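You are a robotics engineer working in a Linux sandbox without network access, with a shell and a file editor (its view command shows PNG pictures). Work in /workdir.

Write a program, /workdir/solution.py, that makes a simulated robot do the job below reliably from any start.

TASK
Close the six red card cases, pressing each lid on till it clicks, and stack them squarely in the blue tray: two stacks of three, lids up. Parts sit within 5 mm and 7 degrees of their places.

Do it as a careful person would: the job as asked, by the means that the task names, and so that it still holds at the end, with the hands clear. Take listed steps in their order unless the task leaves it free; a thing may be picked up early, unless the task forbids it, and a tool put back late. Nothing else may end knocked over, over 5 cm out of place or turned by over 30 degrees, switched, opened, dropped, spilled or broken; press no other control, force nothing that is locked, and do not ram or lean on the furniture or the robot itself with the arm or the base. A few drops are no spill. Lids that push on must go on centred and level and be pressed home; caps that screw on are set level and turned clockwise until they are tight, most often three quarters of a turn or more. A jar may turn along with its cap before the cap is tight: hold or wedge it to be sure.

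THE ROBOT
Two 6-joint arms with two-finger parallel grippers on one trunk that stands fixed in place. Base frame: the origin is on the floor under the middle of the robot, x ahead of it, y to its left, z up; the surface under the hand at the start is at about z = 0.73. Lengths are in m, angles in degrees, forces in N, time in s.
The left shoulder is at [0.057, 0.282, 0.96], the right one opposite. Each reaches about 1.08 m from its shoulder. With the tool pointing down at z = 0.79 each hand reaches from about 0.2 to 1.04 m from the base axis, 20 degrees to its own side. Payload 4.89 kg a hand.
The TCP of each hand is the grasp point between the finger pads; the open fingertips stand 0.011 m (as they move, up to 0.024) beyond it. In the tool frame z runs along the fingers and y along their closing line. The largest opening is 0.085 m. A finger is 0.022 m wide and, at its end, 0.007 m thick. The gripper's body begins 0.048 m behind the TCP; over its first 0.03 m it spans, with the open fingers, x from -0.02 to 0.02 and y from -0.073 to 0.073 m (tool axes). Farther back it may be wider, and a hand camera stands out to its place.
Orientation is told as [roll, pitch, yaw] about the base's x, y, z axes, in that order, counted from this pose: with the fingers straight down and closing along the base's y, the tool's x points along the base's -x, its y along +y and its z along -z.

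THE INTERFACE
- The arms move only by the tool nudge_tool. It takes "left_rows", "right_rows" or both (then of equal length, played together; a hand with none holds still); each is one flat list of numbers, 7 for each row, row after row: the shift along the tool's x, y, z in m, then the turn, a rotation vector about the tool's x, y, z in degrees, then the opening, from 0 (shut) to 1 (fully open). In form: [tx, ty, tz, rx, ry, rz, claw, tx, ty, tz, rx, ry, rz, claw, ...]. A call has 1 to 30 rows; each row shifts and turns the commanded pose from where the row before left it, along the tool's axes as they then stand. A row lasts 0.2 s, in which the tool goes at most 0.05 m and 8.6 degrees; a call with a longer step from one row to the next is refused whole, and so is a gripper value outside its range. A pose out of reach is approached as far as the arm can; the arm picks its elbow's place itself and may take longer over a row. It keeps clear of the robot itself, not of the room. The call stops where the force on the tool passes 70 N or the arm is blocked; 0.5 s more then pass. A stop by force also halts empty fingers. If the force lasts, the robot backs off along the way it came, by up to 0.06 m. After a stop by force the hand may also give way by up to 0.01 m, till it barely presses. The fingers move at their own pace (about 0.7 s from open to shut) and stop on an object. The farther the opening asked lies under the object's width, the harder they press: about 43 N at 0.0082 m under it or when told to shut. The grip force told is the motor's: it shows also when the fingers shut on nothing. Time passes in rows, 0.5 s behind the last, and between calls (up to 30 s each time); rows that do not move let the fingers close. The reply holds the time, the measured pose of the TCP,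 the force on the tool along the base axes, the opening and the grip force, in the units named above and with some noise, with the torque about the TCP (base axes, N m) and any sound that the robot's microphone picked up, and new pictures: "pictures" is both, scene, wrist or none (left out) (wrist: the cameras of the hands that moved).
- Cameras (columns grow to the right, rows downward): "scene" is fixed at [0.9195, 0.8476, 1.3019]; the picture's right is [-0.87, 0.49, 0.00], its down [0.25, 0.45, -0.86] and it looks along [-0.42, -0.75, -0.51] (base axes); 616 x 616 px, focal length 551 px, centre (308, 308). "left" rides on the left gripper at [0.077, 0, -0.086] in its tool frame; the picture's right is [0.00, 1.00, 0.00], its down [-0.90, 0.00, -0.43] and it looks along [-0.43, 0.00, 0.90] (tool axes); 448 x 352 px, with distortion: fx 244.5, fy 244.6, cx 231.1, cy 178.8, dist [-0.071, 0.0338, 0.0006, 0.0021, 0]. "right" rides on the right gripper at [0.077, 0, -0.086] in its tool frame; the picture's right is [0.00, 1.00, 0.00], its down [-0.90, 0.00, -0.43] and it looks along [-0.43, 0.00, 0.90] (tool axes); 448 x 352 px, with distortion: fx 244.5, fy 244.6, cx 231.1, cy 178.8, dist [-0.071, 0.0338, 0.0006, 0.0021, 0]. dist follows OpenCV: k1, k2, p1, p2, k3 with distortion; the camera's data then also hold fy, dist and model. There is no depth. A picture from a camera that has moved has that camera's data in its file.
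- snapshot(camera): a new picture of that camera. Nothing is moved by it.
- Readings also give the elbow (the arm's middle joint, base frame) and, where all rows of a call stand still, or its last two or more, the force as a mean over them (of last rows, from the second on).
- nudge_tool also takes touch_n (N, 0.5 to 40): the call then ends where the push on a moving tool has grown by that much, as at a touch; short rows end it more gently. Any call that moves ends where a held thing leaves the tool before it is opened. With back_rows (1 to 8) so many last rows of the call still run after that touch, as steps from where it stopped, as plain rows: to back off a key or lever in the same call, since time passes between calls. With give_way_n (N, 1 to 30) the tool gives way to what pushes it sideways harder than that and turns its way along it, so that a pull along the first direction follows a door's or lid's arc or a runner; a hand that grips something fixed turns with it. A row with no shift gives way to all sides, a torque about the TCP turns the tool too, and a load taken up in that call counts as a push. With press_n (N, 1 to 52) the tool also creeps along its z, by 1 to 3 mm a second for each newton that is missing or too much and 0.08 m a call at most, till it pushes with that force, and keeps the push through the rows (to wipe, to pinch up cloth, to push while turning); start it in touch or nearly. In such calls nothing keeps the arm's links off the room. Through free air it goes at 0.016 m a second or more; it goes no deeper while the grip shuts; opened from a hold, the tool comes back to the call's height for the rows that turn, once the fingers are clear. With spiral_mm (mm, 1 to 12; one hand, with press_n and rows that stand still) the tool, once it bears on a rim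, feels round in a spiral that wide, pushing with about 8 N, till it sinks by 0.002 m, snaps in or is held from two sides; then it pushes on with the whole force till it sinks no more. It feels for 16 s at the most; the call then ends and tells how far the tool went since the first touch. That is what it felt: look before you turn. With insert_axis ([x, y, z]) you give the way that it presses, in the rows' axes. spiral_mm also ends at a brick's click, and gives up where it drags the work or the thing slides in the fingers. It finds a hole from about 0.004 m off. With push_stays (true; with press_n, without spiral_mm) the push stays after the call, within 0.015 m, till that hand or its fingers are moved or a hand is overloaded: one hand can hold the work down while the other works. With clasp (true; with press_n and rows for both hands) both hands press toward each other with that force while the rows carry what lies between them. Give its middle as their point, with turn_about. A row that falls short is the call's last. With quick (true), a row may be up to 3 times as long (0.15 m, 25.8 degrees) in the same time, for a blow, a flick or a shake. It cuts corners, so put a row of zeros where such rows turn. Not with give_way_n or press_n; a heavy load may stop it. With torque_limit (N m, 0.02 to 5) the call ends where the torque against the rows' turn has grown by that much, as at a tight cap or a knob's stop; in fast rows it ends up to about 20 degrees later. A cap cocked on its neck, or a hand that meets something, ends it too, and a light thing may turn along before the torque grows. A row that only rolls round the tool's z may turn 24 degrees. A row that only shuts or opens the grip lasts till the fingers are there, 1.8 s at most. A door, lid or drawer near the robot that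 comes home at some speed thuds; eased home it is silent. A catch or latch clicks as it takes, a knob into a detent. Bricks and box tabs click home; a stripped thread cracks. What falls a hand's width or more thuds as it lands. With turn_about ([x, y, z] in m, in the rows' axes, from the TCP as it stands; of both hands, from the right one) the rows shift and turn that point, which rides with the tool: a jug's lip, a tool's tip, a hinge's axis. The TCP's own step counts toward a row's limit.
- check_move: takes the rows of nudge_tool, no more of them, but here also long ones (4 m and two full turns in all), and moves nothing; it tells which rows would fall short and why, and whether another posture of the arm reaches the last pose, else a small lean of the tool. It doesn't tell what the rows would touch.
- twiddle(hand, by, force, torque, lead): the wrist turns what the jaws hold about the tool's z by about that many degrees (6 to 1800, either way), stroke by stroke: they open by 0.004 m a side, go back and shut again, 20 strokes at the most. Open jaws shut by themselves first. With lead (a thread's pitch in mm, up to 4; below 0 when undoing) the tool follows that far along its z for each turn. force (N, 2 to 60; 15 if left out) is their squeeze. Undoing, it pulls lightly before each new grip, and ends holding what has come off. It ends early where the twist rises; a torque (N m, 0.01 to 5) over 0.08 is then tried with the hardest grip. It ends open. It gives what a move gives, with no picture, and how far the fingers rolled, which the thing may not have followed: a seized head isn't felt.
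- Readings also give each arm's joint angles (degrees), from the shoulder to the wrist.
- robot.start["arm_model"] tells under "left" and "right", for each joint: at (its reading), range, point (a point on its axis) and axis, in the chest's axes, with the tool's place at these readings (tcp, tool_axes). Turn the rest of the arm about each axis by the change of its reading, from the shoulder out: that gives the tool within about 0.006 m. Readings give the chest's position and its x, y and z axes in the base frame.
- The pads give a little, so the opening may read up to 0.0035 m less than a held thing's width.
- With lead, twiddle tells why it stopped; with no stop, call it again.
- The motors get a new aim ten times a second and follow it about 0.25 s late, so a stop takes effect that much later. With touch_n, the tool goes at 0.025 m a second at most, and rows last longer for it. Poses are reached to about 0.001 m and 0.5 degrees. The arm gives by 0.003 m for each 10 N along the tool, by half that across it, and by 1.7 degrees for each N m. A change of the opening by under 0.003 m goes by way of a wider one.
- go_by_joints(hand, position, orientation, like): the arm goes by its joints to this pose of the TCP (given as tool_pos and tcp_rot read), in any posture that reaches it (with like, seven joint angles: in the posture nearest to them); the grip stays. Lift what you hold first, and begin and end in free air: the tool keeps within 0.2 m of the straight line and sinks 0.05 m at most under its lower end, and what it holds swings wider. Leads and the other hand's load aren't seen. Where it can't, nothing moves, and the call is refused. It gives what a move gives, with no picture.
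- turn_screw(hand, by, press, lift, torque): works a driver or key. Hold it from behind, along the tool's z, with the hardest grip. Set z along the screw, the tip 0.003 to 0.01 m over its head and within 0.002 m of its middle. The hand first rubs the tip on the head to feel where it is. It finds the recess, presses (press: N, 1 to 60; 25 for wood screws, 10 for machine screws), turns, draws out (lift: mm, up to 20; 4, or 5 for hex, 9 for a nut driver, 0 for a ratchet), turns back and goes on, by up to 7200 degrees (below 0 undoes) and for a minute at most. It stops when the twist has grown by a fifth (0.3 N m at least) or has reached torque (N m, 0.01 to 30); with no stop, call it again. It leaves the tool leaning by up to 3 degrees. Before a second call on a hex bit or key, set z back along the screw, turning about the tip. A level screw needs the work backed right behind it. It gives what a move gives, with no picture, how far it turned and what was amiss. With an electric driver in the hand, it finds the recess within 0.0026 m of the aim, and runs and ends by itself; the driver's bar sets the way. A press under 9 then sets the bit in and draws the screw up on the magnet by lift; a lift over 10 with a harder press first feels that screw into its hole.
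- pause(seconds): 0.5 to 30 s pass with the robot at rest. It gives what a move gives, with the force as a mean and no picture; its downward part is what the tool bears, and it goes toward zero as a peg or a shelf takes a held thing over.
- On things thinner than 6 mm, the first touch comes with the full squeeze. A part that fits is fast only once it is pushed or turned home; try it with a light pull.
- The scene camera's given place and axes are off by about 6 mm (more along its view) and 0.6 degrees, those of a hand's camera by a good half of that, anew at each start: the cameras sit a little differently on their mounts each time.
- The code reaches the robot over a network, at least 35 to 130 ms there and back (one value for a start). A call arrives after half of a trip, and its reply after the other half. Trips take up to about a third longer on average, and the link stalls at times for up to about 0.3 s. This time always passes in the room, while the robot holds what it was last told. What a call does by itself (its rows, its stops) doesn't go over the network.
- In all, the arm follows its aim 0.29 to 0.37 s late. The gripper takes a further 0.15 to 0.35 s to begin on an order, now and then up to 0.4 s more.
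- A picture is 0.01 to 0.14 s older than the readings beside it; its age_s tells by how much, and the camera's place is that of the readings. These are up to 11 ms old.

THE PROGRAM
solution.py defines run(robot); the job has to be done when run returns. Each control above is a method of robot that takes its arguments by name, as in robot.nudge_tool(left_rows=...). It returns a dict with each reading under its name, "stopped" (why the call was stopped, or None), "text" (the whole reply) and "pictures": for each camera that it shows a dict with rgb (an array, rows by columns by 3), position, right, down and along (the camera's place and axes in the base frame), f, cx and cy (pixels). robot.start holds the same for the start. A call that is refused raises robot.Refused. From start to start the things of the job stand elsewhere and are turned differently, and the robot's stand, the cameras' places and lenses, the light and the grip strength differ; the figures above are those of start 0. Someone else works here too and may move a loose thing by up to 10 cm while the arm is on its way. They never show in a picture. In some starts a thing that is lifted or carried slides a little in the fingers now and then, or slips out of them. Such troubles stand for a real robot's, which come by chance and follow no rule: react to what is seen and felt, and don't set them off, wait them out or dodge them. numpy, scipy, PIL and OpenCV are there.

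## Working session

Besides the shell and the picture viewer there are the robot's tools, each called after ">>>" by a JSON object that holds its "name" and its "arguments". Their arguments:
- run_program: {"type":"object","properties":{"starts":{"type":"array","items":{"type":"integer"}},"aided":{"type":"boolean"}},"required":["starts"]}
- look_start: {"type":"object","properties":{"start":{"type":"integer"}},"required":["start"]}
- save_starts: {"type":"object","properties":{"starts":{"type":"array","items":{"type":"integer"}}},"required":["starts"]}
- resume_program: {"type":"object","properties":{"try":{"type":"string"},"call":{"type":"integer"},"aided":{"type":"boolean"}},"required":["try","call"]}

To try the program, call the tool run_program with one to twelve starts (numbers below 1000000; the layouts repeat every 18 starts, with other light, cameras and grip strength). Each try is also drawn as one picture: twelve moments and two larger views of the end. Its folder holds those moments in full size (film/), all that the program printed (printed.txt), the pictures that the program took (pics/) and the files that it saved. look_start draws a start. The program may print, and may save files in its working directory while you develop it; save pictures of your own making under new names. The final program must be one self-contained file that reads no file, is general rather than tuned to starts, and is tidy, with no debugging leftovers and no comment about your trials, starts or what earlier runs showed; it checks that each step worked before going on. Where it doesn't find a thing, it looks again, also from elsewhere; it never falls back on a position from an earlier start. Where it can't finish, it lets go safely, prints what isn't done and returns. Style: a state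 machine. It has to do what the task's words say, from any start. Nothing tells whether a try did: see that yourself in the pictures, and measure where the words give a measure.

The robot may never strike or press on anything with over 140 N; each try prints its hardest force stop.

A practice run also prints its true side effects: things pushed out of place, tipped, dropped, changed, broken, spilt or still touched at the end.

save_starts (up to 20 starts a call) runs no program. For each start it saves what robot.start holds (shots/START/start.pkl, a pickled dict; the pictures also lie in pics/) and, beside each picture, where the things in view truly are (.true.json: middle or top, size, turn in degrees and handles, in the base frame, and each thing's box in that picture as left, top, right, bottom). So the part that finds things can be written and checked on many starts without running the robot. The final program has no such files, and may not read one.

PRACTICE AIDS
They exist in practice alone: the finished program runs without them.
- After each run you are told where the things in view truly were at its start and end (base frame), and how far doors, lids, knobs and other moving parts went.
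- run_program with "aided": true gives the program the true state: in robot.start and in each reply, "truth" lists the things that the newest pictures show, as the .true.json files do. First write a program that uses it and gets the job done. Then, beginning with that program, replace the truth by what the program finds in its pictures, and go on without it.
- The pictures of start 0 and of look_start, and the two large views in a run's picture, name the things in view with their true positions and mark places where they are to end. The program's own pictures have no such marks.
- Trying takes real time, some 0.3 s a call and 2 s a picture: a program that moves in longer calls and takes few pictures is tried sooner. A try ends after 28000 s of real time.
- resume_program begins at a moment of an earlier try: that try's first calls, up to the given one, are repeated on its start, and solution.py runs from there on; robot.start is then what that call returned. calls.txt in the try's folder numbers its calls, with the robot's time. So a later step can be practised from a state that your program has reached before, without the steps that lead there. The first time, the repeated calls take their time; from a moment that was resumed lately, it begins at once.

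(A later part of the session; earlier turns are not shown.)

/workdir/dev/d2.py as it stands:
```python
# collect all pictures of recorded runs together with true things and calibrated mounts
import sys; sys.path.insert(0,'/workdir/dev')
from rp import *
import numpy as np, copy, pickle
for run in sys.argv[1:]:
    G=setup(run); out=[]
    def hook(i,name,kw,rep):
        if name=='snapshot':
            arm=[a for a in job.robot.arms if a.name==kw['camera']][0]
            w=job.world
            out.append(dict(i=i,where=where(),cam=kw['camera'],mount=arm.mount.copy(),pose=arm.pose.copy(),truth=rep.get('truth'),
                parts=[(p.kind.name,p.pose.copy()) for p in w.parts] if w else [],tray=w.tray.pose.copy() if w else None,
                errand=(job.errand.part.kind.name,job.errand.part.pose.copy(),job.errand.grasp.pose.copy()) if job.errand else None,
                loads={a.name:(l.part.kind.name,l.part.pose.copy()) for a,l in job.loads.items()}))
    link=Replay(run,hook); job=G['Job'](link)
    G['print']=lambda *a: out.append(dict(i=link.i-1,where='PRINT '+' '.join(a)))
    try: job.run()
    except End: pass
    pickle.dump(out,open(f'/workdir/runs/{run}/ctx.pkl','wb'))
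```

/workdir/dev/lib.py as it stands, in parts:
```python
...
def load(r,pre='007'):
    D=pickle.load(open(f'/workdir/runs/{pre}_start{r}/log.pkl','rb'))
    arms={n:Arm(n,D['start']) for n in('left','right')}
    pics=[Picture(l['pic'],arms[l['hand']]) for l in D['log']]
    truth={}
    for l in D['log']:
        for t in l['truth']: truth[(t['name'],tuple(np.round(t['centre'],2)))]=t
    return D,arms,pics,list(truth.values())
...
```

>>> {"name": "run_program", "arguments": {"starts": [54,55,64,67], "aided": true}}

```text
start 54: the program ran to its end; ended at 442 s after 297 calls; force stops 0; side effects: batch base is still touched; picture: runs/010_start54/film.png
truly, at the start (base frame, m): red case base middle [0.568, 0.108, 0.753], turned -57.0 degrees; red case base middle [0.703, 0.367, 0.753], turned 87.0 degrees; red case base middle [0.585, -0.038, 0.753], turned 6.0 degrees; red case base middle [0.559, -0.425, 0.753], turned 82.0 degrees; red case base middle [0.704, -0.198, 0.753], turned 94.0 degrees; red case base middle [0.816, -0.355, 0.753], turned -88.0 degrees; red case lid middle [0.588, 0.44, 0.753], turned 108.0 degrees; red case lid middle [0.703, 0.208, 0.753], turned 92.0 degrees; red case lid middle [0.817, 0.365, 0.753], turned -88.0 degrees; red case lid middle [0.575, -0.18, 0.753], turned 16.0 degrees; red case lid middle [0.703, -0.357, 0.753], turned -93.0 degrees; red case lid middle [0.818, -0.195, 0.753], turned 88.0 degrees; stacking tray middle [0.748, 0.005, 0.749], turned -90.0 degrees; closing kit board middle [0.708, 0.005, 0.748], turned -90.0 degrees
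truly, at the end (base frame, m): red case base middle [0.593, 0.123, 0.753], turned -57.0 degrees; red case base middle [0.703, 0.367, 0.753], turned 87.0 degrees; red case base middle [0.585, -0.039, 0.753], turned 6.0 degrees; red case base middle [0.449, -0.42, 0.994], turned 180.0 degrees; red case base middle [0.703, -0.198, 0.753], turned 94.0 degrees; red case lid middle [0.588, 0.44, 0.753], turned 108.0 degrees; red case lid middle [0.593, 0.123, 0.756], turned 123.0 degrees; red case lid middle [0.804, -0.356, 0.756], turned 92.0 degrees; red case lid middle [0.575, -0.18, 0.753], turned 16.0 degrees; red case lid middle [0.703, 0.367, 0.756], turned -93.0 degrees; red case lid middle [0.703, -0.198, 0.756], turned 94.0 degrees; reject base with a missing corner middle [0.42, 0.71, 0.861], turned 98.0 degrees
PICK: the fingers did not close on the base
SURVEY: the parts that show do not add up to six cases
PICK: the fingers did not close on the base
PICK: the fingers did not close on the base
PICK: the fingers did not close on the base
PICK: the fingers did not close on the base
Not done: 6 cases are not stacked, and 2 of them are not closed.

start 55: the program ran to its end; ended at 496 s after 340 calls; force stops 0; side effects: none; picture: runs/010_start55/film.png
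truly, at the start (base frame, m): red case base middle [0.532, 0.156, 0.753], turned 132.0 degrees; red case base middle [0.653, 0.467, 0.753], turned 87.0 degrees; red case base middle [0.766, 0.305, 0.753], turned -92.0 degrees; red case base middle [0.537, -0.194, 0.753], turned 109.0 degrees; red case base middle [0.654, -0.098, 0.753], turned 94.0 degrees; red case base middle [0.779, -0.344, 0.752], turned -84.0 degrees; red case lid middle [0.508, 0.456, 0.753], turned 79.0 degrees; red case lid middle [0.653, 0.308, 0.753], turned 92.0 degrees; red case lid middle [0.767, 0.465, 0.753], turned -88.0 degrees; red case lid middle [0.52, -0.012, 0.753], turned -61.0 degrees; red case lid middle [0.653, -0.257, 0.753], turned -93.0 degrees; red case lid middle [0.768, -0.095, 0.753], turned 88.0 degrees; closing kit board middle [0.658, 0.105, 0.748], turned -90.0 degrees; stacking tray middle [0.698, 0.105, 0.749], turned -90.0 degrees
truly, at the end (base frame, m): red case base middle [0.552, 0.173, 0.753], turned 132.0 degrees; red case base middle [0.654, 0.466, 0.753], turned 87.0 degrees; red case base middle [0.756, 0.307, 0.753], turned -92.0 degrees; red case base middle [0.539, -0.191, 0.753], turned 109.0 degrees; red case base middle [0.656, -0.099, 0.753], turned 94.0 degrees; red case base middle [0.537, -0.034, 0.753], turned -86.0 degrees; red case lid middle [0.539, 0.377, 0.753], turned 92.0 degrees; red case lid middle [0.756, 0.307, 0.756], turned 88.0 degrees; red case lid middle [0.539, -0.191, 0.756], turned 109.0 degrees; red case lid middle [0.552, 0.173, 0.756], turned -48.0 degrees; red case lid middle [0.654, 0.466, 0.756], turned 87.0 degrees; red case lid middle [0.656, -0.099, 0.756], turned 94.0 degrees; closing kit board middle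 [0.659, 0.105, 0.748], turned -90.0 degrees; stacking tray middle [0.699, 0.105, 0.749], turned -90.0 degrees
SLIDE: the upturned lid is not where it was
PICK: the lid is not where it was
PICK: the base is not where it was
PICK: the fingers did not close on the base
SURVEY: the parts that show do not add up to six cases
CLOSE: the base is not where it was
FINISH: the lid slipped out of the left hand
Not done: 6 cases are not stacked, and 1 of them are not closed.

start 64: the program ran to its end; ended at 238 s after 154 calls; force stops 0; side effects: none; picture: runs/010_start64/film.png
truly, at the start (base frame, m): red case base middle [0.625, 0.243, 0.753], turned 99.0 degrees; red case base middle [0.753, 0.367, 0.753], turned 87.0 degrees; red case base middle [0.866, 0.205, 0.753], turned -92.0 degrees; red case base middle [0.64, -0.357, 0.753], turned -93.0 degrees; red case base middle [0.734, -0.2, 0.753], turned 117.0 degrees; red case base middle [0.866, -0.355, 0.753], turned -88.0 degrees; red case lid middle [0.618, 0.407, 0.753], turned -75.0 degrees; red case lid middle [0.753, 0.208, 0.753], turned 92.0 degrees; red case lid middle [0.867, 0.365, 0.753], turned -88.0 degrees; red case lid middle [0.594, -0.178, 0.753], turned 91.0 degrees; red case lid middle [0.753, -0.357, 0.753], turned -93.0 degrees; red case lid middle [0.868, -0.195, 0.753], turned 88.0 degrees
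truly, at the end (base frame, m): red case base middle [0.625, 0.243, 0.753], turned 99.0 degrees; red case base middle [0.753, 0.367, 0.753], turned 87.0 degrees; red case base middle [0.866, 0.205, 0.753], turned -92.0 degrees; red case base middle [0.64, -0.357, 0.753], turned -93.0 degrees; red case base middle [0.734, -0.2, 0.753], turned 117.0 degrees; red case base middle [0.855, -0.355, 0.753], turned -88.0 degrees; red case lid middle [0.618, 0.407, 0.753], turned -74.0 degrees; red case lid middle [0.753, 0.208, 0.753], turned 92.0 degrees; red case lid middle [0.867, 0.365, 0.753], turned -88.0 degrees; red case lid middle [0.594, -0.178, 0.753], turned 91.0 degrees; red case lid middle [0.753, -0.357, 0.753], turned -93.0 degrees; red case lid middle [0.85, -0.193, 0.753], turned 88.0 degrees; reject base with a missing corner middle [0.47, 0.71, 0.861], turned 98.0 degrees; ribbed case lid middle [0.32, 0.74, 0.864], turned -7.0 degrees
SLIDE: the lid does not slide
SURVEY: the parts that show do not add up to six cases
SURVEY: the parts that show do not add up to six cases
SURVEY: the parts that show do not add up to six cases
SLIDE: the base is not where it was
SURVEY: the parts that show do not add up to six cases
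Not done: 6 cases are not stacked, and 7 of them are not closed.

start 67: the program ran to its end; ended at 365 s after 246 calls; force stops 0; side effects: none; picture: runs/010_start67/film.png
truly, at the start (base frame, m): red case base middle [0.632, 0.198, 0.753], turned -107.0 degrees; red case base middle [0.753, 0.417, 0.753], turned 87.0 degrees; red case base middle [0.866, 0.255, 0.753], turned -92.0 degrees; red case base middle [0.64, -0.307, 0.753], turned -93.0 degrees; red case base middle [0.754, -0.148, 0.753], turned 94.0 degrees; red case base middle [0.866, -0.305, 0.753], turned -88.0 degrees; red case lid middle [0.627, 0.438, 0.753], turned -3.0 degrees; red case lid middle [0.753, 0.258, 0.753], turned 92.0 degrees; red case lid middle [0.867, 0.415, 0.753], turned -88.0 degrees; red case lid middle [0.639, -0.148, 0.753], turned -88.0 degrees; red case lid middle [0.753, -0.307, 0.753], turned -93.0 degrees; red case lid middle [0.868, -0.145, 0.753], turned 88.0 degrees; closing kit board middle [0.758, 0.055, 0.748], turned -90.0 degrees; stacking tray middle [0.798, 0.055, 0.749], turned -90.0 degrees
truly, at the end (base frame, m): red case base middle [0.632, 0.198, 0.753], turned -107.0 degrees; red case base middle [0.758, 0.422, 0.753], turned 87.0 degrees; red case base middle [0.857, 0.255, 0.753], turned -92.0 degrees; red case base middle [0.64, -0.307, 0.753], turned -93.0 degrees; red case base middle [0.754, -0.148, 0.753], turned 94.0 degrees; red case base middle [0.855, -0.305, 0.753], turned -88.0 degrees; red case lid middle [0.627, 0.438, 0.753], turned -3.0 degrees; red case lid middle [0.753, 0.278, 0.753], turned 90.0 degrees; red case lid middle [0.855, -0.305, 0.756], turned 92.0 degrees; red case lid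 middle [0.639, -0.148, 0.753], turned -88.0 degrees; red case lid middle [0.637, 0.056, 0.753], turned -89.0 degrees; red case lid middle [0.855, -0.145, 0.753], turned 88.0 degrees
SLIDE: the upturned lid is not where it was
SLIDE: the base does not slide
SURVEY: the parts that show do not add up to six cases
PICK: the upturned lid is not where it was
CLOSE: the lid is not where the hand took it
CLOSE: the base is not where it was
Not done: 6 cases are not stacked, and 5 of them are not closed.
```

```bash
cd /workdir && export OMP_NUM_THREADS=1 && (for r in 54 55; do python3 dev/rp.py 010_start$r 0 999 > /tmp/l$r.txt; python3 dev/d2.py 010_start$r; done & for r in 64 67; do python3 dev/rp.py 010_start$r 0 999 > /tmp/l$r.txt;  python3 dev/d2.py 010_start$r; done; wait); for r in 54 55 64 67; do echo == $r; grep -B3 '>>' /tmp/l$r.txt | grep -v 'survey/' | cut -c1-190; done
```

```text
== 54
127 pick/straddle r 2 t 207.8 [568.2 107.4 788.3] err [0.7 0.0 0.3] F [0.4 0.5 0.7] T [0.0, 0.03, 0.03] 0.0851 
128 pick/straddle/feel r 7 t 209.9 [568.3 107.8 759.3] err [ 0.8  0.4 -0.7] F [-0.5  0.3  0.3] T [0.03, 0.0, 0.02] 0.0851 
129 pick/take/grip r 1 t 212.0 [568.3 107.9 760.3] err [0.6 0.4 0.5] F [-0.5 -0.6  0.3] T [-0.03, 0.01, 0.0] 0.0747 
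   >> 129 PICK: the fingers did not close on the base
--
   >> 152 SURVEY: the parts that show do not add up to six cases
--
179 pick/straddle l 2 t 276.6 [569.7 108.7 786.6] err [ 1.3  0.3 -1.5] F [-0.4  1.1 -0.1] T [0.01, -0.03, 0.0] 0.0853 
180 pick/straddle/feel l 7 t 278.7 [569.1 109.2 759.2] err [ 0.7  0.8 -0.9] F [ 0.1 -0.8  0.4] T [0.03, -0.02, 0.02] 0.0853 
181 pick/take/grip l 1 t 280.8 [569.1 109.0 760.3] err [0.5 0.4 0.5] F [-0.2  0.0  2.7] T [0.02, 0.05, 0.0] 0.0743 
   >> 181 PICK: the fingers did not close on the base
--
234 pick/straddle l 2 t 348.7 [584.6 -38.6 788.3] err [-0.1 -0.1  0.3] F [-0.2 -0.4  0.2] T [0.0, -0.01, 0.01] 0.0851 
235 pick/straddle/feel l 7 t 350.8 [584.8 -38.3 760.1] err [0.1 0.2 0.1] F [ 0.0 -0.3  0.7] T [0.03, -0.01, 0.02] 0.0851 
236 pick/take/grip l 1 t 352.8 [584.8 -38.3 760.3] err [0.1 0.1 0.2] F [ 0.2 -0.2 -0.6] T [0.01, 0.0, -0.01] 0.0742 
   >> 236 PICK: the fingers did not close on the base
--
264 pick/straddle r 2 t 394.3 [585.8 -38.7 788.8] err [1.5 0.4 0.8] F [ 0.3 -0.1  0.1] T [-0.02, 0.03, 0.0] 0.0852 
265 pick/straddle/feel r 7 t 396.4 [584.8 -39.4 759.3] err [ 0.5 -0.3 -0.7] F [-0.6  0.2  0.5] T [-0.02, -0.03, -0.01] 0.0852 
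266 pick/take/grip r 1 t 398.4 [585.1 -39.4 760.1] err [ 0.6 -0.2  0.3] F [-0.1 -0.7  3.0] T [-0.01, 0.0, -0.04] 0.0743 
   >> 266 PICK: the fingers did not close on the base
--
293 pick/straddle r 2 t 434.3 [ 557.8 -425.9  787.5] err [-1.0  0.1 -0.6] F [ 0.3  0.7 -0.9] T [-0.02, 0.02, 0.01] 0.0853 
294 pick/straddle/feel r 7 t 436.4 [ 558.0 -425.9  760.8] err [-0.8  0.1  0.7] F [ 1.1  0.7 -0.4] T [0.02, -0.01, -0.02] 0.0853 
295 pick/take/grip r 1 t 438.4 [ 558.3 -426.4  761.1] err [-0.2 -0.5  0.8] F [ 0.6 -0.5  0.5] T [0.0, -0.02, -0.02] 0.0746 
   >> 295 PICK: the fingers did not close on the base
296 finish/park r 14 t 441.9 [ 450.7 -419.6 1001.6] err [0.7 0.4 1.6] F [ 0.0  0.1 -0.7] T [0.0, 0.02, -0.01] 0.0746 
   >> 296 Not done: 6 cases are not stacked, and 2 of them are not closed.
== 55
38 slide/look pic left
39 slide/straddle/travel l 5 t 66.4 [769.7 470.4 817.5] err [ 2.2  4.3 -0.7] F [ 0.3 -0.2 -0.1] T [0.0, 0.0, -0.03] 0.0853 
40 slide/straddle/look pic left
   >> 40 SLIDE: the upturned lid is not where it was
--
150 pick/straddle/park r 9 t 242.4 [ 452.2 -421.8 1002.9] err [ 2.2 -1.8  2.9] F [-0.8 -0.5  0.2] T [0.0, -0.04, -0.02] 0.0853 
151 pick/straddle/travel l 12 t 245.6 [654.5 308.2 808.6] err [ 0.9 -0.6 -0.5] F [-0.2 -0.2  0.3] T [0.0, 0.0, 0.03] 0.0851 
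152 pick/straddle/look pic left
   >> 152 PICK: the lid is not where it was
--
235 close/press r 2 t 354.4 [653.5 -93.9 812.9] err [-1.3 -0.3  0.6] F [ 0.6  0.5 -0.6] T [0.0, -0.03, 0.02] 0.0852 
236 pick/straddle/travel r 8 t 357.9 [ 785.4 -364.5  799.2] err [ 0.5 -0.2 -1.1] F [ 0.3 -0.1 -0.1] T [0.01, -0.01, -0.02] 0.0852 
237 pick/straddle/look pic right
   >> 237 PICK: the base is not where it was
--
263 pick/straddle r 2 t 391.3 [ 782.5 -361.9  785.1] err [-1.3  2.6  2.2] F [0.1 1.4 0.2] T [-0.05, 0.01, -0.02] 0.0852 
264 pick/straddle/feel r 8 t 393.6 [ 786.1 -368.2  753.3] err [ 2.3 -3.7 -1.6] F [0.1 0.0 0.1] T [0.0, 0.05, -0.02] 0.0852 
265 pick/take/grip r 1 t 395.6 [ 784.9 -368.5  754.6] err [-1.2 -0.3  1.3] F [-3.5 -1.1  2.5] T [0.0, -0.01, 0.04] 0.075 
   >> 265 PICK: the fingers did not close on the base
--
   >> 288 SURVEY: the parts that show do not add up to six cases
--
332 close/sight/look pic left
333 close/sight l 5 t 487.8 [538.5  -5.7 811.4] err [-1.7  0.8  1.3] F [ 0.3  0.4 -0.5] T [-0.02, 0.02, 0.0] 0.0798 
334 close/sight/look pic left
   >> 334 CLOSE: the base is not where it was
--
337 finish/empty_hands/put_on_board/set_down/feel l 6 t 493.0 [584.1 285.3 767.8] err [-0.6 -0.7  9.7] F [-0.3 -0.8  0.2] T [-0.09, -0.02, -0.01] 0.0798  5 (left):  changed by as much as was
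338 finish/empty_hands/put_on_board/set_down l 1 t 493.9 [584.9 285.0 804.8] err [ 0.2 -1.0  1.7] F [-0.2 -0.5 -0.1] T [-0.02, 0.0, -0.01] 0.0798 
339 finish/empty_hands/put_on_board/set_down/travel l 7 t 496.2 [537.6 384.6 803.9] err [-1.2 -1.4  0.8] F [0.0 0.4 0.2] T [0.01, -0.01, 0.01] 0.0213  7 (left): the held thing left the tool;
   >> 339 FINISH: the lid slipped out of the left hand
   >> 339 Not done: 6 cases are not stacked, and 1 of them are not closed.
== 64
34 slide/straddle r 2 t 63.4 [ 869.4 -194.0  798.4] err [ 1.0 -0.0 -0.8] F [0.6 0.1 0.0] T [-0.01, 0.05, 0.02] 0.0853 
35 slide/straddle/feel r 7 t 65.6 [ 868.2 -195.0  771.0] err [-0.2 -1.0 -0.2] F [ 0.0 -0.2  0.0] T [-0.01, -0.03, -0.02] 0.0853  7 (right):  changed by as much as was asked; 
36 slide/feel r 5 t 67.3 [ 850.8 -192.7  770.6] err [ 1.9  0.6 -0.6] F [ 0.7 -0.2  0.2] T [0.02, -0.01, 0.0] 0.0853  5 (right):  changed by as much as was asked; 
   >> 36 SLIDE: the lid does not slide
--
   >> 58 SURVEY: the parts that show do not add up to six cases
--
   >> 81 SURVEY: the parts that show do not add up to six cases
--
   >> 104 SURVEY: the parts that show do not add up to six cases
--
128 slide/straddle/park r 10 t 202.2 [ 451.6 -414.3 1003.4] err [1.6 5.7 3.4] F [ 0.9 -0.1  0.8] T [0.02, 0.03, 0.01] 0.0853 
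129 slide/straddle/travel l 6 t 204.2 [868.7 201.7 820.3] err [ 1.8 -3.6  2.1] F [-0.1  0.1  0.1] T [-0.03, 0.01, 0.02] 0.0853 
130 slide/straddle/look pic left
   >> 130 SLIDE: the base is not where it was
--
   >> 152 SURVEY: the parts that show do not add up to six cases
153 finish/park l 10 t 237.8 [448.2 420.4 997.5] err [-1.8  0.4 -2.5] F [-0.4 -0.2 -0.3] T [0.01, 0.06, -0.04] 0.0853 
153 finish/park r 10 t 237.8 [ 449.5 -421.3 1000.8] err [-0.5 -1.3  0.8] F [0.3 0.0 0.0] T [0.02, 0.0, 0.03] 0.0853 
   >> 153 Not done: 6 cases are not stacked, and 7 of them are not closed.
== 67
36 slide/feel l 4 t 65.2 [852.8 414.4 773.0] err [ 0.9 -0.5  1.8] F [-0.3 -0.4  0.4] T [-0.02, 0.0, 0.01] 0.085 
37 slide l 3 t 66.4 [852.2 413.1 817.3] err [-2.7 -1.9 -0.9] F [-0.1 -0.6  0.4] T [-0.02, 0.05, 0.02] 0.085 
38 slide/look pic left
   >> 38 SLIDE: the upturned lid is not where it was
--
64 slide/straddle r 2 t 104.8 [ 864.6 -306.3  800.2] err [-0.0 -0.3  1.0] F [-0.3 -0.1  0.9] T [0.01, 0.02, 0.05] 0.085 
65 slide/straddle/feel r 7 t 106.8 [ 861.9 -307.2  773.5] err [-2.7 -1.2  2.3] F [ 0.0  0.3 -0.1] T [0.01, 0.02, 0.02] 0.085 
66 slide/feel r 4 t 108.4 [ 850.6 -307.8  773.4] err [ 2.2 -1.2  2.2] F [ 1.1  0.2 -0.3] T [0.03, 0.01, -0.01] 0.085  4 (right):  changed by as much as was asked; 
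   >> 66 SLIDE: the base does not slide
--
   >> 88 SURVEY: the parts that show do not add up to six cases
--
121 slide/look pic right
122 pick/straddle/travel r 7 t 186.4 [ 741.9 -344.2  808.3] err [-7.8  1.6 -0.6] F [0.1 0.7 0.6] T [-0.04, -0.02, 0.02] 0.085 
123 pick/straddle/look pic right
   >> 123 PICK: the upturned lid is not where it was
--
200 close l 1 t 305.2 [756.5 415.9 800.8] err [ 0.5 -1.4 -1.5] F [-0.5  0.4  0.1] T [0.02, 0.0, 0.02] 0.0801 
201 close/sight l 5 t 306.9 [762.8 542.9 805.9] err [ 2.0 -2.1 -2.1] F [1.5 0.4 0.4] T [0.03, 0.01, 0.02] 0.0801 
202 close/sight/look pic left
   >> 202 CLOSE: the lid is not where the hand took it
--
237 close/sight/look pic left
238 close/sight l 5 t 354.9 [754.9 395.8 811.2] err [-1.8  2.1  0.8] F [-0.3  0.3 -0.6] T [-0.02, 0.02, 0.02] 0.0799 
239 close/sight/look pic left
   >> 239 CLOSE: the base is not where it was
--
243 finish/empty_hands/put_on_board/set_down/release/grip l 1 t 360.9 [753.4 276.1 763.5] err [0.0 0.0 0.0] F [ 0.1 -0.2  0.4] T [0.0, -0.03, 0.02] 0.0855 
244 finish/empty_hands/put_on_board/set_down l 2 t 362.0 [753.3 276.0 811.0] err [-0.1 -0.1  0.5] F [ 0.0  0.1 -0.2] T [0.02, 0.0, 0.01] 0.0855 
245 finish/park l 11 t 364.9 [448.0 419.3 998.9] err [-2.0 -0.7 -1.1] F [-0.8 -0.2 -0.3] T [0.0, 0.02, -0.01] 0.0855 
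   >> 245 Not done: 6 cases are not stacked, and 5 of them are not closed.
```

```bash
cd /workdir && grep -v 'survey/\|pic ' /tmp/l67.txt | cut -c1-175 | sed 's/T \[[^]]*\]//' | head -110
```

```text
0 find_board/look_with_both l 8 t 2.3 [ 779.1  215.7 1124.9] err [-1.8  3.7 -1.8] F [-0.5 -0.6  0.5]  0.085 
0 find_board/look_with_both r 8 t 2.3 [ 783.6 -213.0 1126.7] err [ 2.7 -1.0 -0.0] F [-1.0  0.4  0.0]  0.085 
24 slide/straddle/park r 10 t 49.6 [ 448.6 -419.3 1000.6] err [-1.4  0.7  0.6] F [ 0.2 -1.4  0.6]  0.085 
25 slide/straddle/travel l 6 t 51.5 [864.7 255.3 817.1] err [-2.0 -0.0 -1.1] F [ 0.0 -0.3  0.0]  0.085 
27 slide/straddle l 2 t 52.7 [866.0 254.4 798.4] err [-0.2 -0.4 -0.8] F [ 0.5 -0.3 -0.4]  0.085 
28 slide/straddle/feel l 7 t 54.8 [868.2 254.1 771.9] err [ 2.0 -0.7  0.7] F [ 0.2 -0.3  0.1]  0.085 
29 slide/feel l 5 t 56.5 [851.8 255.7 772.0] err [1.8 0.3 0.8] F [-0.4 -0.1 -0.4]  0.085 
30 slide l 3 t 57.7 [856.7 252.8 819.7] err [ 1.0 -2.4  1.5] F [0.4 0.2 0.2]  0.085 
32 slide/straddle/travel l 5 t 60.4 [870.3 413.8 818.9] err [ 2.9 -1.7  0.7] F [ 0.6  0.1 -0.4]  0.085 
34 slide/straddle l 2 t 61.6 [867.6 417.0 798.9] err [ 0.7  1.6 -0.3] F [ 0.0  0.5 -0.3]  0.085 
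35 slide/straddle/feel l 7 t 63.7 [864.7 418.2 769.1] err [-2.2  2.8 -2.1] F [ 0.1 -0.3  0.0]  0.085 
36 slide/feel l 4 t 65.2 [852.8 414.4 773.0] err [ 0.9 -0.5  1.8] F [-0.3 -0.4  0.4]  0.085 
37 slide l 3 t 66.4 [852.2 413.1 817.3] err [-2.7 -1.9 -0.9] F [-0.1 -0.6  0.4]  0.085 
   >> 38 SLIDE: the upturned lid is not where it was
39 recover/empty_hands l 2 t 67.6 [855.2 412.5 868.8] err [ 3.1 -0.6  1.5] F [0.7 0.5 0.3]  0.085 
61 slide/straddle/park l 10 t 101.7 [450.6 422.7 999.1] err [ 0.6  2.7 -0.9] F [ 0.2 -0.7 -0.2]  0.085 
62 slide/straddle/travel r 6 t 103.6 [ 869.1 -304.8  814.8] err [ 3.3  1.1 -3.4] F [ 0.1 -0.5 -0.2]  0.085 
64 slide/straddle r 2 t 104.8 [ 864.6 -306.3  800.2] err [-0.0 -0.3  1.0] F [-0.3 -0.1  0.9]  0.085 
65 slide/straddle/feel r 7 t 106.8 [ 861.9 -307.2  773.5] err [-2.7 -1.2  2.3] F [ 0.0  0.3 -0.1]  0.085 
66 slide/feel r 4 t 108.4 [ 850.6 -307.8  773.4] err [ 2.2 -1.2  2.2] F [ 1.1  0.2 -0.3]  0.085  4 (right):  changed by as much as was asked; 
   >> 66 SLIDE: the base does not slide
67 recover/empty_hands r 2 t 109.5 [ 850.8 -308.6  822.6] err [ 0.5 -0.9 -0.8] F [-1.1 -0.1  0.3]  0.085 
   >> 88 SURVEY: the parts that show do not add up to six cases
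89 recover/empty_hands l 2 t 139.2 [732.7 175.2 992.2] err [-0.3 -1.0  0.7] F [ 0.9 -0.4  0.0]  0.085 
90 recover/empty_hands r 2 t 140.2 [ 734.1 -384.4  989.5] err [-1.2 -1.2 -2.4] F [ 0.2 -0.2 -0.2]  0.085 
112 slide/straddle/park l 10 t 172.3 [454.0 421.7 997.7] err [ 4.0  1.7 -2.3] F [-0.3 -0.1 -0.2]  0.085 
113 slide/straddle/travel r 9 t 174.8 [ 868.5 -145.9  823.5] err [ 0.4 -0.0  5.3] F [ 1.1  0.7 -1.0]  0.085 
115 slide/straddle r 2 t 176.0 [ 868.6 -146.5  799.2] err [ 1.3 -0.3 -0.0] F [-0.6 -0.8  0.2]  0.085 
116 slide/straddle/feel r 7 t 177.9 [ 870.9 -146.9  776.1] err [ 3.6 -0.7  4.9] F [-0.7  0.0  0.1]  0.085  7 (right):  changed by as much as was asked; 
117 slide/straddle r 2 t 179.0 [ 868.3 -145.5  798.1] err [-0.8  0.7 -1.1] F [0.3 0.8 0.0]  0.085 
118 slide/straddle/feel r 7 t 181.1 [ 869.9 -147.0  771.5] err [ 0.8 -0.8  0.3] F [ 0.6 -0.4 -0.4]  0.085 
119 slide/feel r 5 t 182.7 [ 852.6 -145.6  771.7] err [0.3 0.0 0.5] F [-0.4  0.0 -0.8]  0.085 
120 slide r 3 t 184.0 [ 858.8 -147.4  818.3] err [ 3.5 -1.7  0.1] F [-0.5 -1.0  0.3]  0.085 
122 pick/straddle/travel r 7 t 186.4 [ 741.9 -344.2  808.3] err [-7.8  1.6 -0.6] F [0.1 0.7 0.6]  0.085 
   >> 123 PICK: the upturned lid is not where it was
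124 recover/empty_hands r 2 t 187.5 [ 743.1 -371.8  848.7] err [ 3.0 -1.0 -1.9] F [ 0.2 -0.1 -0.5]  0.085 
146 pick/straddle/park r 10 t 219.1 [ 447.8 -420.6 1001.7] err [-2.2 -0.6  1.7] F [ 0.0  0.1 -0.5]  0.085 
147 pick/straddle/travel l 8 t 221.5 [857.1 375.8 809.4] err [-0.2  0.8  0.5] F [ 0.1 -0.4  0.5]  0.085 
149 pick/straddle l 2 t 222.7 [858.3 376.1 790.1] err [1.0 1.1 0.2] F [ 0.0 -0.5 -0.6]  0.085 
150 pick/straddle/feel l 7 t 224.8 [856.8 376.6 762.5] err [-0.5  1.6  0.6] F [-0.3  0.4  0.5]  0.085 
151 pick/take/grip l 1 t 226.7 [856.8 376.5 762.8] err [-0.4  1.0  0.7] F [-0.2 -0.1 -0.1]  0.0801 
152 pick l 2 t 227.7 [857.0 377.8 809.8] err [-0.1  2.0  0.5] F [ 0.2  0.1 -0.5]  0.0801 
153 hand_over/travel l 17 t 231.9 [716.5  77.2 899.2] err [-0.8  2.4 -0.8] F [0.5 0.2 0.1]  0.0801 
154 hand_over/travel r 13 t 235.2 [772.2 -23.3 896.9] err [-2.1 -1.3  1.0] F [ 0.3 -0.5  0.0]  0.085 
155 hand_over r 3 t 236.4 [753.0  12.5 884.3] err [-0.5 -1.0  0.9] F [ 0.0  0.0 -0.5]  0.085 
157 hand_over r 2 t 237.6 [741.3  30.4 874.9] err [-0.7 -1.1  0.0] F [ 0.9 -0.6 -0.4]  0.085 
158 hand_over/feel r 7 t 239.7 [730.8  53.3 868.9] err [0.9 1.1 1.2] F [-0.2  0.4  1.0]  0.085 
159 hand_over/take/grip r 1 t 241.8 [730.5  53.3 869.0] err [0.4 0.8 0.9] F [ 0.0 -1.2 -0.7]  0.08 
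160 hand_over/release/grip l 1 t 243.1 [716.6  77.5 899.1] err [-0.5  2.0 -0.7] F [-0.5  0.5  0.1]  0.085 
161 hand_over l 2 t 244.1 [678.9 143.6 922.1] err [0.7 0.6 1.8] F [-0.1  0.3  0.5]  0.085 
162 hand_over/park l 12 t 247.2 [454.4 418.1 999.8] err [ 4.4 -1.9 -0.2] F [-0.5 -0.9  0.7]  0.085 
163 close/sight r 14 t 250.7 [ 857.3 -432.7  806.8] err [-1.6  0.4 -2.0] F [ 0.6  0.6 -0.3]  0.08 
165 close/sight r 5 t 252.6 [ 854.7 -330.1  805.7] err [-1.1  2.0 -3.1] F [-0.5  0.1 -0.4]  0.08 
167 close r 3 t 254.0 [ 850.9 -310.4  801.7] err [ 0.8 -0.9  2.1] F [1.0 0.3 0.8]  0.08 
168 close/<genexpr>/feel r 4 t 255.5 [ 851.5 -310.4  787.9] err [ 1.4 -0.9  1.8] F [-0.3  0.7 -0.2]  0.08 
169 close/<genexpr>/feel r 3 t 256.8 [ 857.7 -303.3  787.6] err [ 1.3 -0.5  1.5] F [ 0.4 -0.2 -0.1]  0.08 
170 close/<genexpr>/feel r 3 t 258.0 [ 859.3 -301.0  778.9] err [ 0.1 -0.6  1.1] F [ 0.0 -0.3  0.1]  0.08 
171 close/<genexpr>/feel r 3 t 259.3 [ 854.1 -305.8  776.5] err [-0.3 -0.3 -0.3] F [0.2 0.3 0.5]  0.08 
172 close/feel r 4 t 260.6 [ 854.9 -305.5  768.9] err [-0.4 -1.0  7.1] F [-0.5 -0.5  0.1]  0.08  4 (right):  changed by as much as was asked;  heard: snap
173 close/press r 1 t 261.5 [ 855.0 -305.6  769.1] err [ 0.1 -0.1  0.2] F [ 0.4 -0.2  0.1]  0.08 
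174 close/press/release/grip r 1 t 262.7 [ 855.0 -305.6  769.1] err [ 0.1 -0.1  0.1] F [1.2 0.1 0.4]  0.0853 
175 close/press r 2 t 263.8 [ 852.0 -304.9  815.0] err [-3.0  0.7 -1.0] F [0.6 0.1 0.9]  0.0853 
176 pick/straddle/travel r 7 t 266.0 [ 752.0 -349.1  809.6] err [ 2.1 -3.0  0.5] F [-1.1 -0.3 -0.4]  0.0853 
178 pick/straddle r 2 t 267.1 [ 751.2 -344.5  790.6] err [1.5 1.4 0.5] F [0.5 0.1 0.6]  0.0853 
179 pick/straddle/feel r 7 t 269.2 [ 749.6 -345.4  763.1] err [-0.1  0.5  1.0] F [0.4 0.5 0.7]  0.0853 
180 pick/take/grip r 1 t 271.1 [ 749.4 -344.9  763.4] err [-0.3  0.8  1.0] F [-0.6  0.7  2.0]  0.08 
181 pick r 2 t 272.2 [ 749.3 -345.8  805.8] err [-0.3 -0.3 -3.9] F [-0.2 -0.1 -0.5]  0.08 
182 hand_over/travel r 28 t 278.5 [718.7  35.3 903.0] err [1.4 0.5 3.0] F [ 0.5  0.3 -0.1]  0.08 
183 hand_over/travel l 12 t 281.6 [779.8 134.2 917.3] err [ 3.6 -0.0 -2.4] F [-0.8  0.0 -0.5]  0.085 
184 hand_over l 3 t 282.9 [754.7 101.1 901.4] err [-2.3  0.0  1.2] F [-0.3 -1.4 -0.8]  0.085 
186 hand_over l 2 t 284.0 [747.9  87.5 887.6] err [-1.5 -0.5  0.2] F [-0.4 -1.0  0.5]  0.085 
187 hand_over/feel l 6 t 285.9 [735.9  68.5 875.0] err [-2.5 -0.5 -0.3] F [0.9 0.3 0.0]  0.085 
188 hand_over/take/grip l 1 t 287.8 [736.6  68.5 875.4] err [-1.0 -0.4  0.2] F [ 3.4 -1.0  1.5]  0.0801 
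189 hand_over/release/grip r 1 t 290.0 [717.2  35.7 902.0] err [-1.5  0.4 -1.0] F [ 0.7  0.5 -0.3]  0.085 
190 hand_over r 2 t 291.0 [679.2 -31.1 923.5] err [-0.3  0.3 -0.0] F [ 0.5 -0.1  1.4]  0.085 
191 hand_over/park r 12 t 294.1 [ 450.3 -419.7 1000.6] err [0.3 0.3 0.6] F [-0.1 -1.0  0.3]  0.085 
192 close/sight l 13 t 297.4 [757.3 547.1 811.3] err [-3.6  2.1  3.3] F [-0.4  0.1  0.0]  0.0801 
194 close/sight l 5 t 299.2 [755.9 443.7 807.5] err [ 0.7 -0.5 -0.5] F [ 0.0 -0.7  0.1]  0.0801 
196 close l 3 t 300.5 [748.3 410.8 797.4] err [ 0.2 -1.4 -1.2] F [ 0.5 -1.0  0.0]  0.0801 
197 close/<genexpr>/feel l 4 t 302.0 [748.6 412.3 783.5] err [ 0.5  0.1 -1.6] F [-0.1 -0.6  0.0]  0.0801 
198 close/<genexpr>/feel l 3 t 303.3 [754.6 416.1 783.9] err [-0.4 -2.3 -1.2] F [-0.1 -0.4  0.1]  0.0801 
199 close/<genexpr>/feel l 3 t 304.4 [756.0 417.3 782.3] err [-1.9 -3.1  5.3] F [-0.8 -0.4 -1.0]  0.0801  3 (left):  changed by as much as was asked; 
200 close l 1 t 305.2 [756.5 415.9 800.8] err [ 0.5 -1.4 -1.5] F [-0.5  0.4  0.1]  0.0801 
201 close/sight l 5 t 306.9 [762.8 542.9 805.9] err [ 2.0 -2.1 -2.1] F [1.5 0.4 0.4]  0.0801 
   >> 202 CLOSE: the lid is not where the hand took it
203 recover/empty_hands/put_on_board/set_down/travel l 13 t 310.4 [636.7  53.7 802.3] err [-0.6 -0.6  1.4] F [0.2 1.3 0.5]  0.0801 
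204 recover/empty_hands/put_on_board/set_down l 2 t 311.5 [636.7  55.6 780.7] err [-0.6  1.3  1.8] F [ 0.4 -0.2  1.0]  0.0801 
205 recover/empty_hands/put_on_board/set_down/feel l 6 t 313.3 [636.4  55.5 762.3] err [-0.9  1.2  6.4] F [ 0.2 -0.1  0.1]  0.0801  6 (left):  changed by as
206 recover/empty_hands/put_on_board/set_down/release/grip l 1 t 314.6 [636.4  55.6 762.1] err [ 0.0  0.1 -0.2] F [-0.5 -0.9 -0.4]  0.0852 
207 recover/empty_hands/put_on_board/set_down l 2 t 315.7 [637.9  55.0 809.8] err [ 1.5 -0.5  0.6] F [-0.5 -0.2 -0.3]  0.0852 
229 pick/straddle/park r 10 t 344.0 [ 449.4 -419.5 1000.4] err [-0.6  0.5  0.4] F [-1.3  0.9 -0.2]  0.085 
230 pick/straddle/travel l 5 t 345.7 [751.0 257.6 807.2] err [-2.0 -0.5 -1.9] F [ 0.0  0.5 -0.2]  0.0852 
232 pick/straddle l 2 t 346.8 [752.2 256.7 790.2] err [-1.1 -0.9  0.1] F [0.0 0.4 0.2]  0.0852 
233 pick/straddle/feel l 7 t 348.9 [756.1 256.1 763.2] err [ 2.8 -1.5  1.1] F [ 0.1  0.1 -0.3]  0.0852 
234 pick/take/grip l 1 t 350.8 [756.2 256.0 763.4] err [ 0.1 -0.1  0.2] F [ 0.3 -0.6  3.5]  0.0799 
235 pick l 2 t 351.9 [755.0 256.9 809.3] err [-1.1  0.8 -0.9] F [ 0.7 -0.2 -0.2]  0.0799 
236 close/sight l 3 t 353.2 [748.6 294.8 809.9] err [-2.0  1.9 -0.5] F [-0.7  0.8 -0.8]  0.0799 
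238 close/sight l 5 t 354.9 [754.9 395.8 811.2] err [-1.8  2.1  0.8] F [-0.3  0.3 -0.6]  0.0799 
   >> 239 CLOSE: the base is not where it was
240 finish/empty_hands/put_on_board/set_down/travel l 4 t 356.8 [754.0 270.0 801.7] err [ 1.2 -3.5 -1.7] F [-0.1  0.1 -0.4]  0.0799 
241 finish/empty_hands/put_on_board/set_down l 2 t 357.8 [751.8 274.8 781.7] err [-1.0  1.3  0.3] F [0.2 0.6 0.2]  0.0799 
242 finish/empty_hands/put_on_board/set_down/feel l 6 t 359.6 [753.4 276.1 763.5] err [0.6 2.6 5.1] F [ 0.5 -0.2  0.8]  0.0799  6 (left):  changed by as m
243 finish/empty_hands/put_on_board/set_down/release/grip l 1 t 360.9 [753.4 276.1 763.5] err [0.0 0.0 0.0] F [ 0.1 -0.2  0.4]  0.0855 
244 finish/empty_hands/put_on_board/set_down l 2 t 362.0 [753.3 276.0 811.0] err [-0.1 -0.1  0.5] F [ 0.0  0.1 -0.2]  0.0855 
245 finish/park l 11 t 364.9 [448.0 419.3 998.9] err [-2.0 -0.7 -1.1] F [-0.8 -0.2 -0.3]  0.0855 
   >> 245 Not done: 6 cases are not stacked, and 5 of them are not closed.
```

```bash
cd /workdir && python3 - <<'EOF'
import pickle
D=pickle.load(open('runs/010_start67/rec.pkl','rb'))
for i in (65,66,122):
    print(D['log'][i][2]['text'][:900]); print()
EOF
```

```text
time: 106.8
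left_tool_pos: [0.4506, 0.4224, 0.9993]
left_tcp_rot: [0.1, -0.2, -0.1]
left_force: [0.2, 0.3, -0.6]
left_wrist_torque: [0.0, -0.02, 0.01]
left_opening: 0.085
left_gripper_force: 0.1
left_joint angles: [-20.4, -14.1, 0.0, 123.6, 109.8, 90.0, -20.5]
left_elbow: [-0.034, 0.3763, 1.3696]
right_tool_pos: [0.8619, -0.3072, 0.7735]
right_tcp_rot: [0.4, 0.1, -88.3]
right_force: [0.0, 0.3, -0.1]
right_wrist_torque: [0.01, 0.02, 0.02]
right_opening: 0.085
right_gripper_force: 0.1
right_joint angles: [-1.6, 55.7, 0.0, 62.3, 118.4, 89.9, 86.8]
right_elbow: [0.4129, -0.4212, 1.1983]
right joints allow a turn about the tool's z of: [80.0, -260.0]
chest position: [-0.0001, 0.0001, 0.9599]
chest axes: [[1.0, 0.0, 0.0], [0.0, 1.0, 0.0], [0.0, 0.0, 1.0]]

time: 108.4
left_tool_pos: [0.4506, 0.4223, 0.9993]
left_tcp_rot: [0.1, -0.2, -0.1]
left_force: [0.9, 0.3, 0.8]
left_wrist_torque: [0.0, 0.0, 0.02]
left_opening: 0.085
left_gripper_force: 0.0
left_joint angles: [-20.4, -14.1, 0.0, 123.6, 109.7, 90.0, -20.5]
left_elbow: [-0.034, 0.3763, 1.3696]
right_tool_pos: [0.8506, -0.3078, 0.7734]
right_tcp_rot: [0.3, -0.1, -88.3]
right_force: [1.1, 0.2, -0.3]
right_wrist_torque: [0.03, 0.01, -0.01]
right_opening: 0.085
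right_gripper_force: 0.0
right_joint angles: [-1.6, 54.3, 0.0, 65.3, 119.8, 90.1, 86.8]
right_elbow: [0.4029, -0.4206, 1.2057]
right joints allow a turn about the tool's z of: [80.0, -260.0]
chest position: [-0.0001, 0.0001, 0.9599]
chest axes: [[1.0, 0.0, 0.0], [0.0, 1.0, 0.0], [0.0, 0.0, 1.0]]
stopped in row 4 (right hand): the force on the tool changed by as much as was asked; the commanded pose now lies on the row's line, as far a

time: 186.4
left_tool_pos: [0.4544, 0.4216, 0.9979]
left_tcp_rot: [-0.3, 0.0, -0.2]
left_force: [0.5, -0.9, -0.1]
left_wrist_torque: [0.01, 0.04, -0.01]
left_opening: 0.085
left_gripper_force: 0.0
left_joint angles: [-20.3, -13.3, 0.0, 123.2, 109.8, 89.7, -20.5]
left_elbow: [-0.0296, 0.378, 1.3736]
right_tool_pos: [0.7419, -0.3442, 0.8083]
right_tcp_rot: [0.0, 32.2, -93.8]
right_force: [0.1, 0.7, 0.6]
right_wrist_torque: [-0.04, -0.02, 0.02]
right_opening: 0.085
right_gripper_force: 0.2
right_joint angles: [-15.9, 39.6, 0.0, 92.2, 124.3, 58.6, 75.7]
right_elbow: [0.3225, -0.488, 1.2851]
right joints allow a turn about the tool's z of: [100.0, -250.0]
chest position: [-0.0001, 0.0001, 0.9599]
chest axes: [[1.0, -0.0002, 0.0], [0.0002, 1.0, -0.0001], [0.0, 0.0001, 1.0]]
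```

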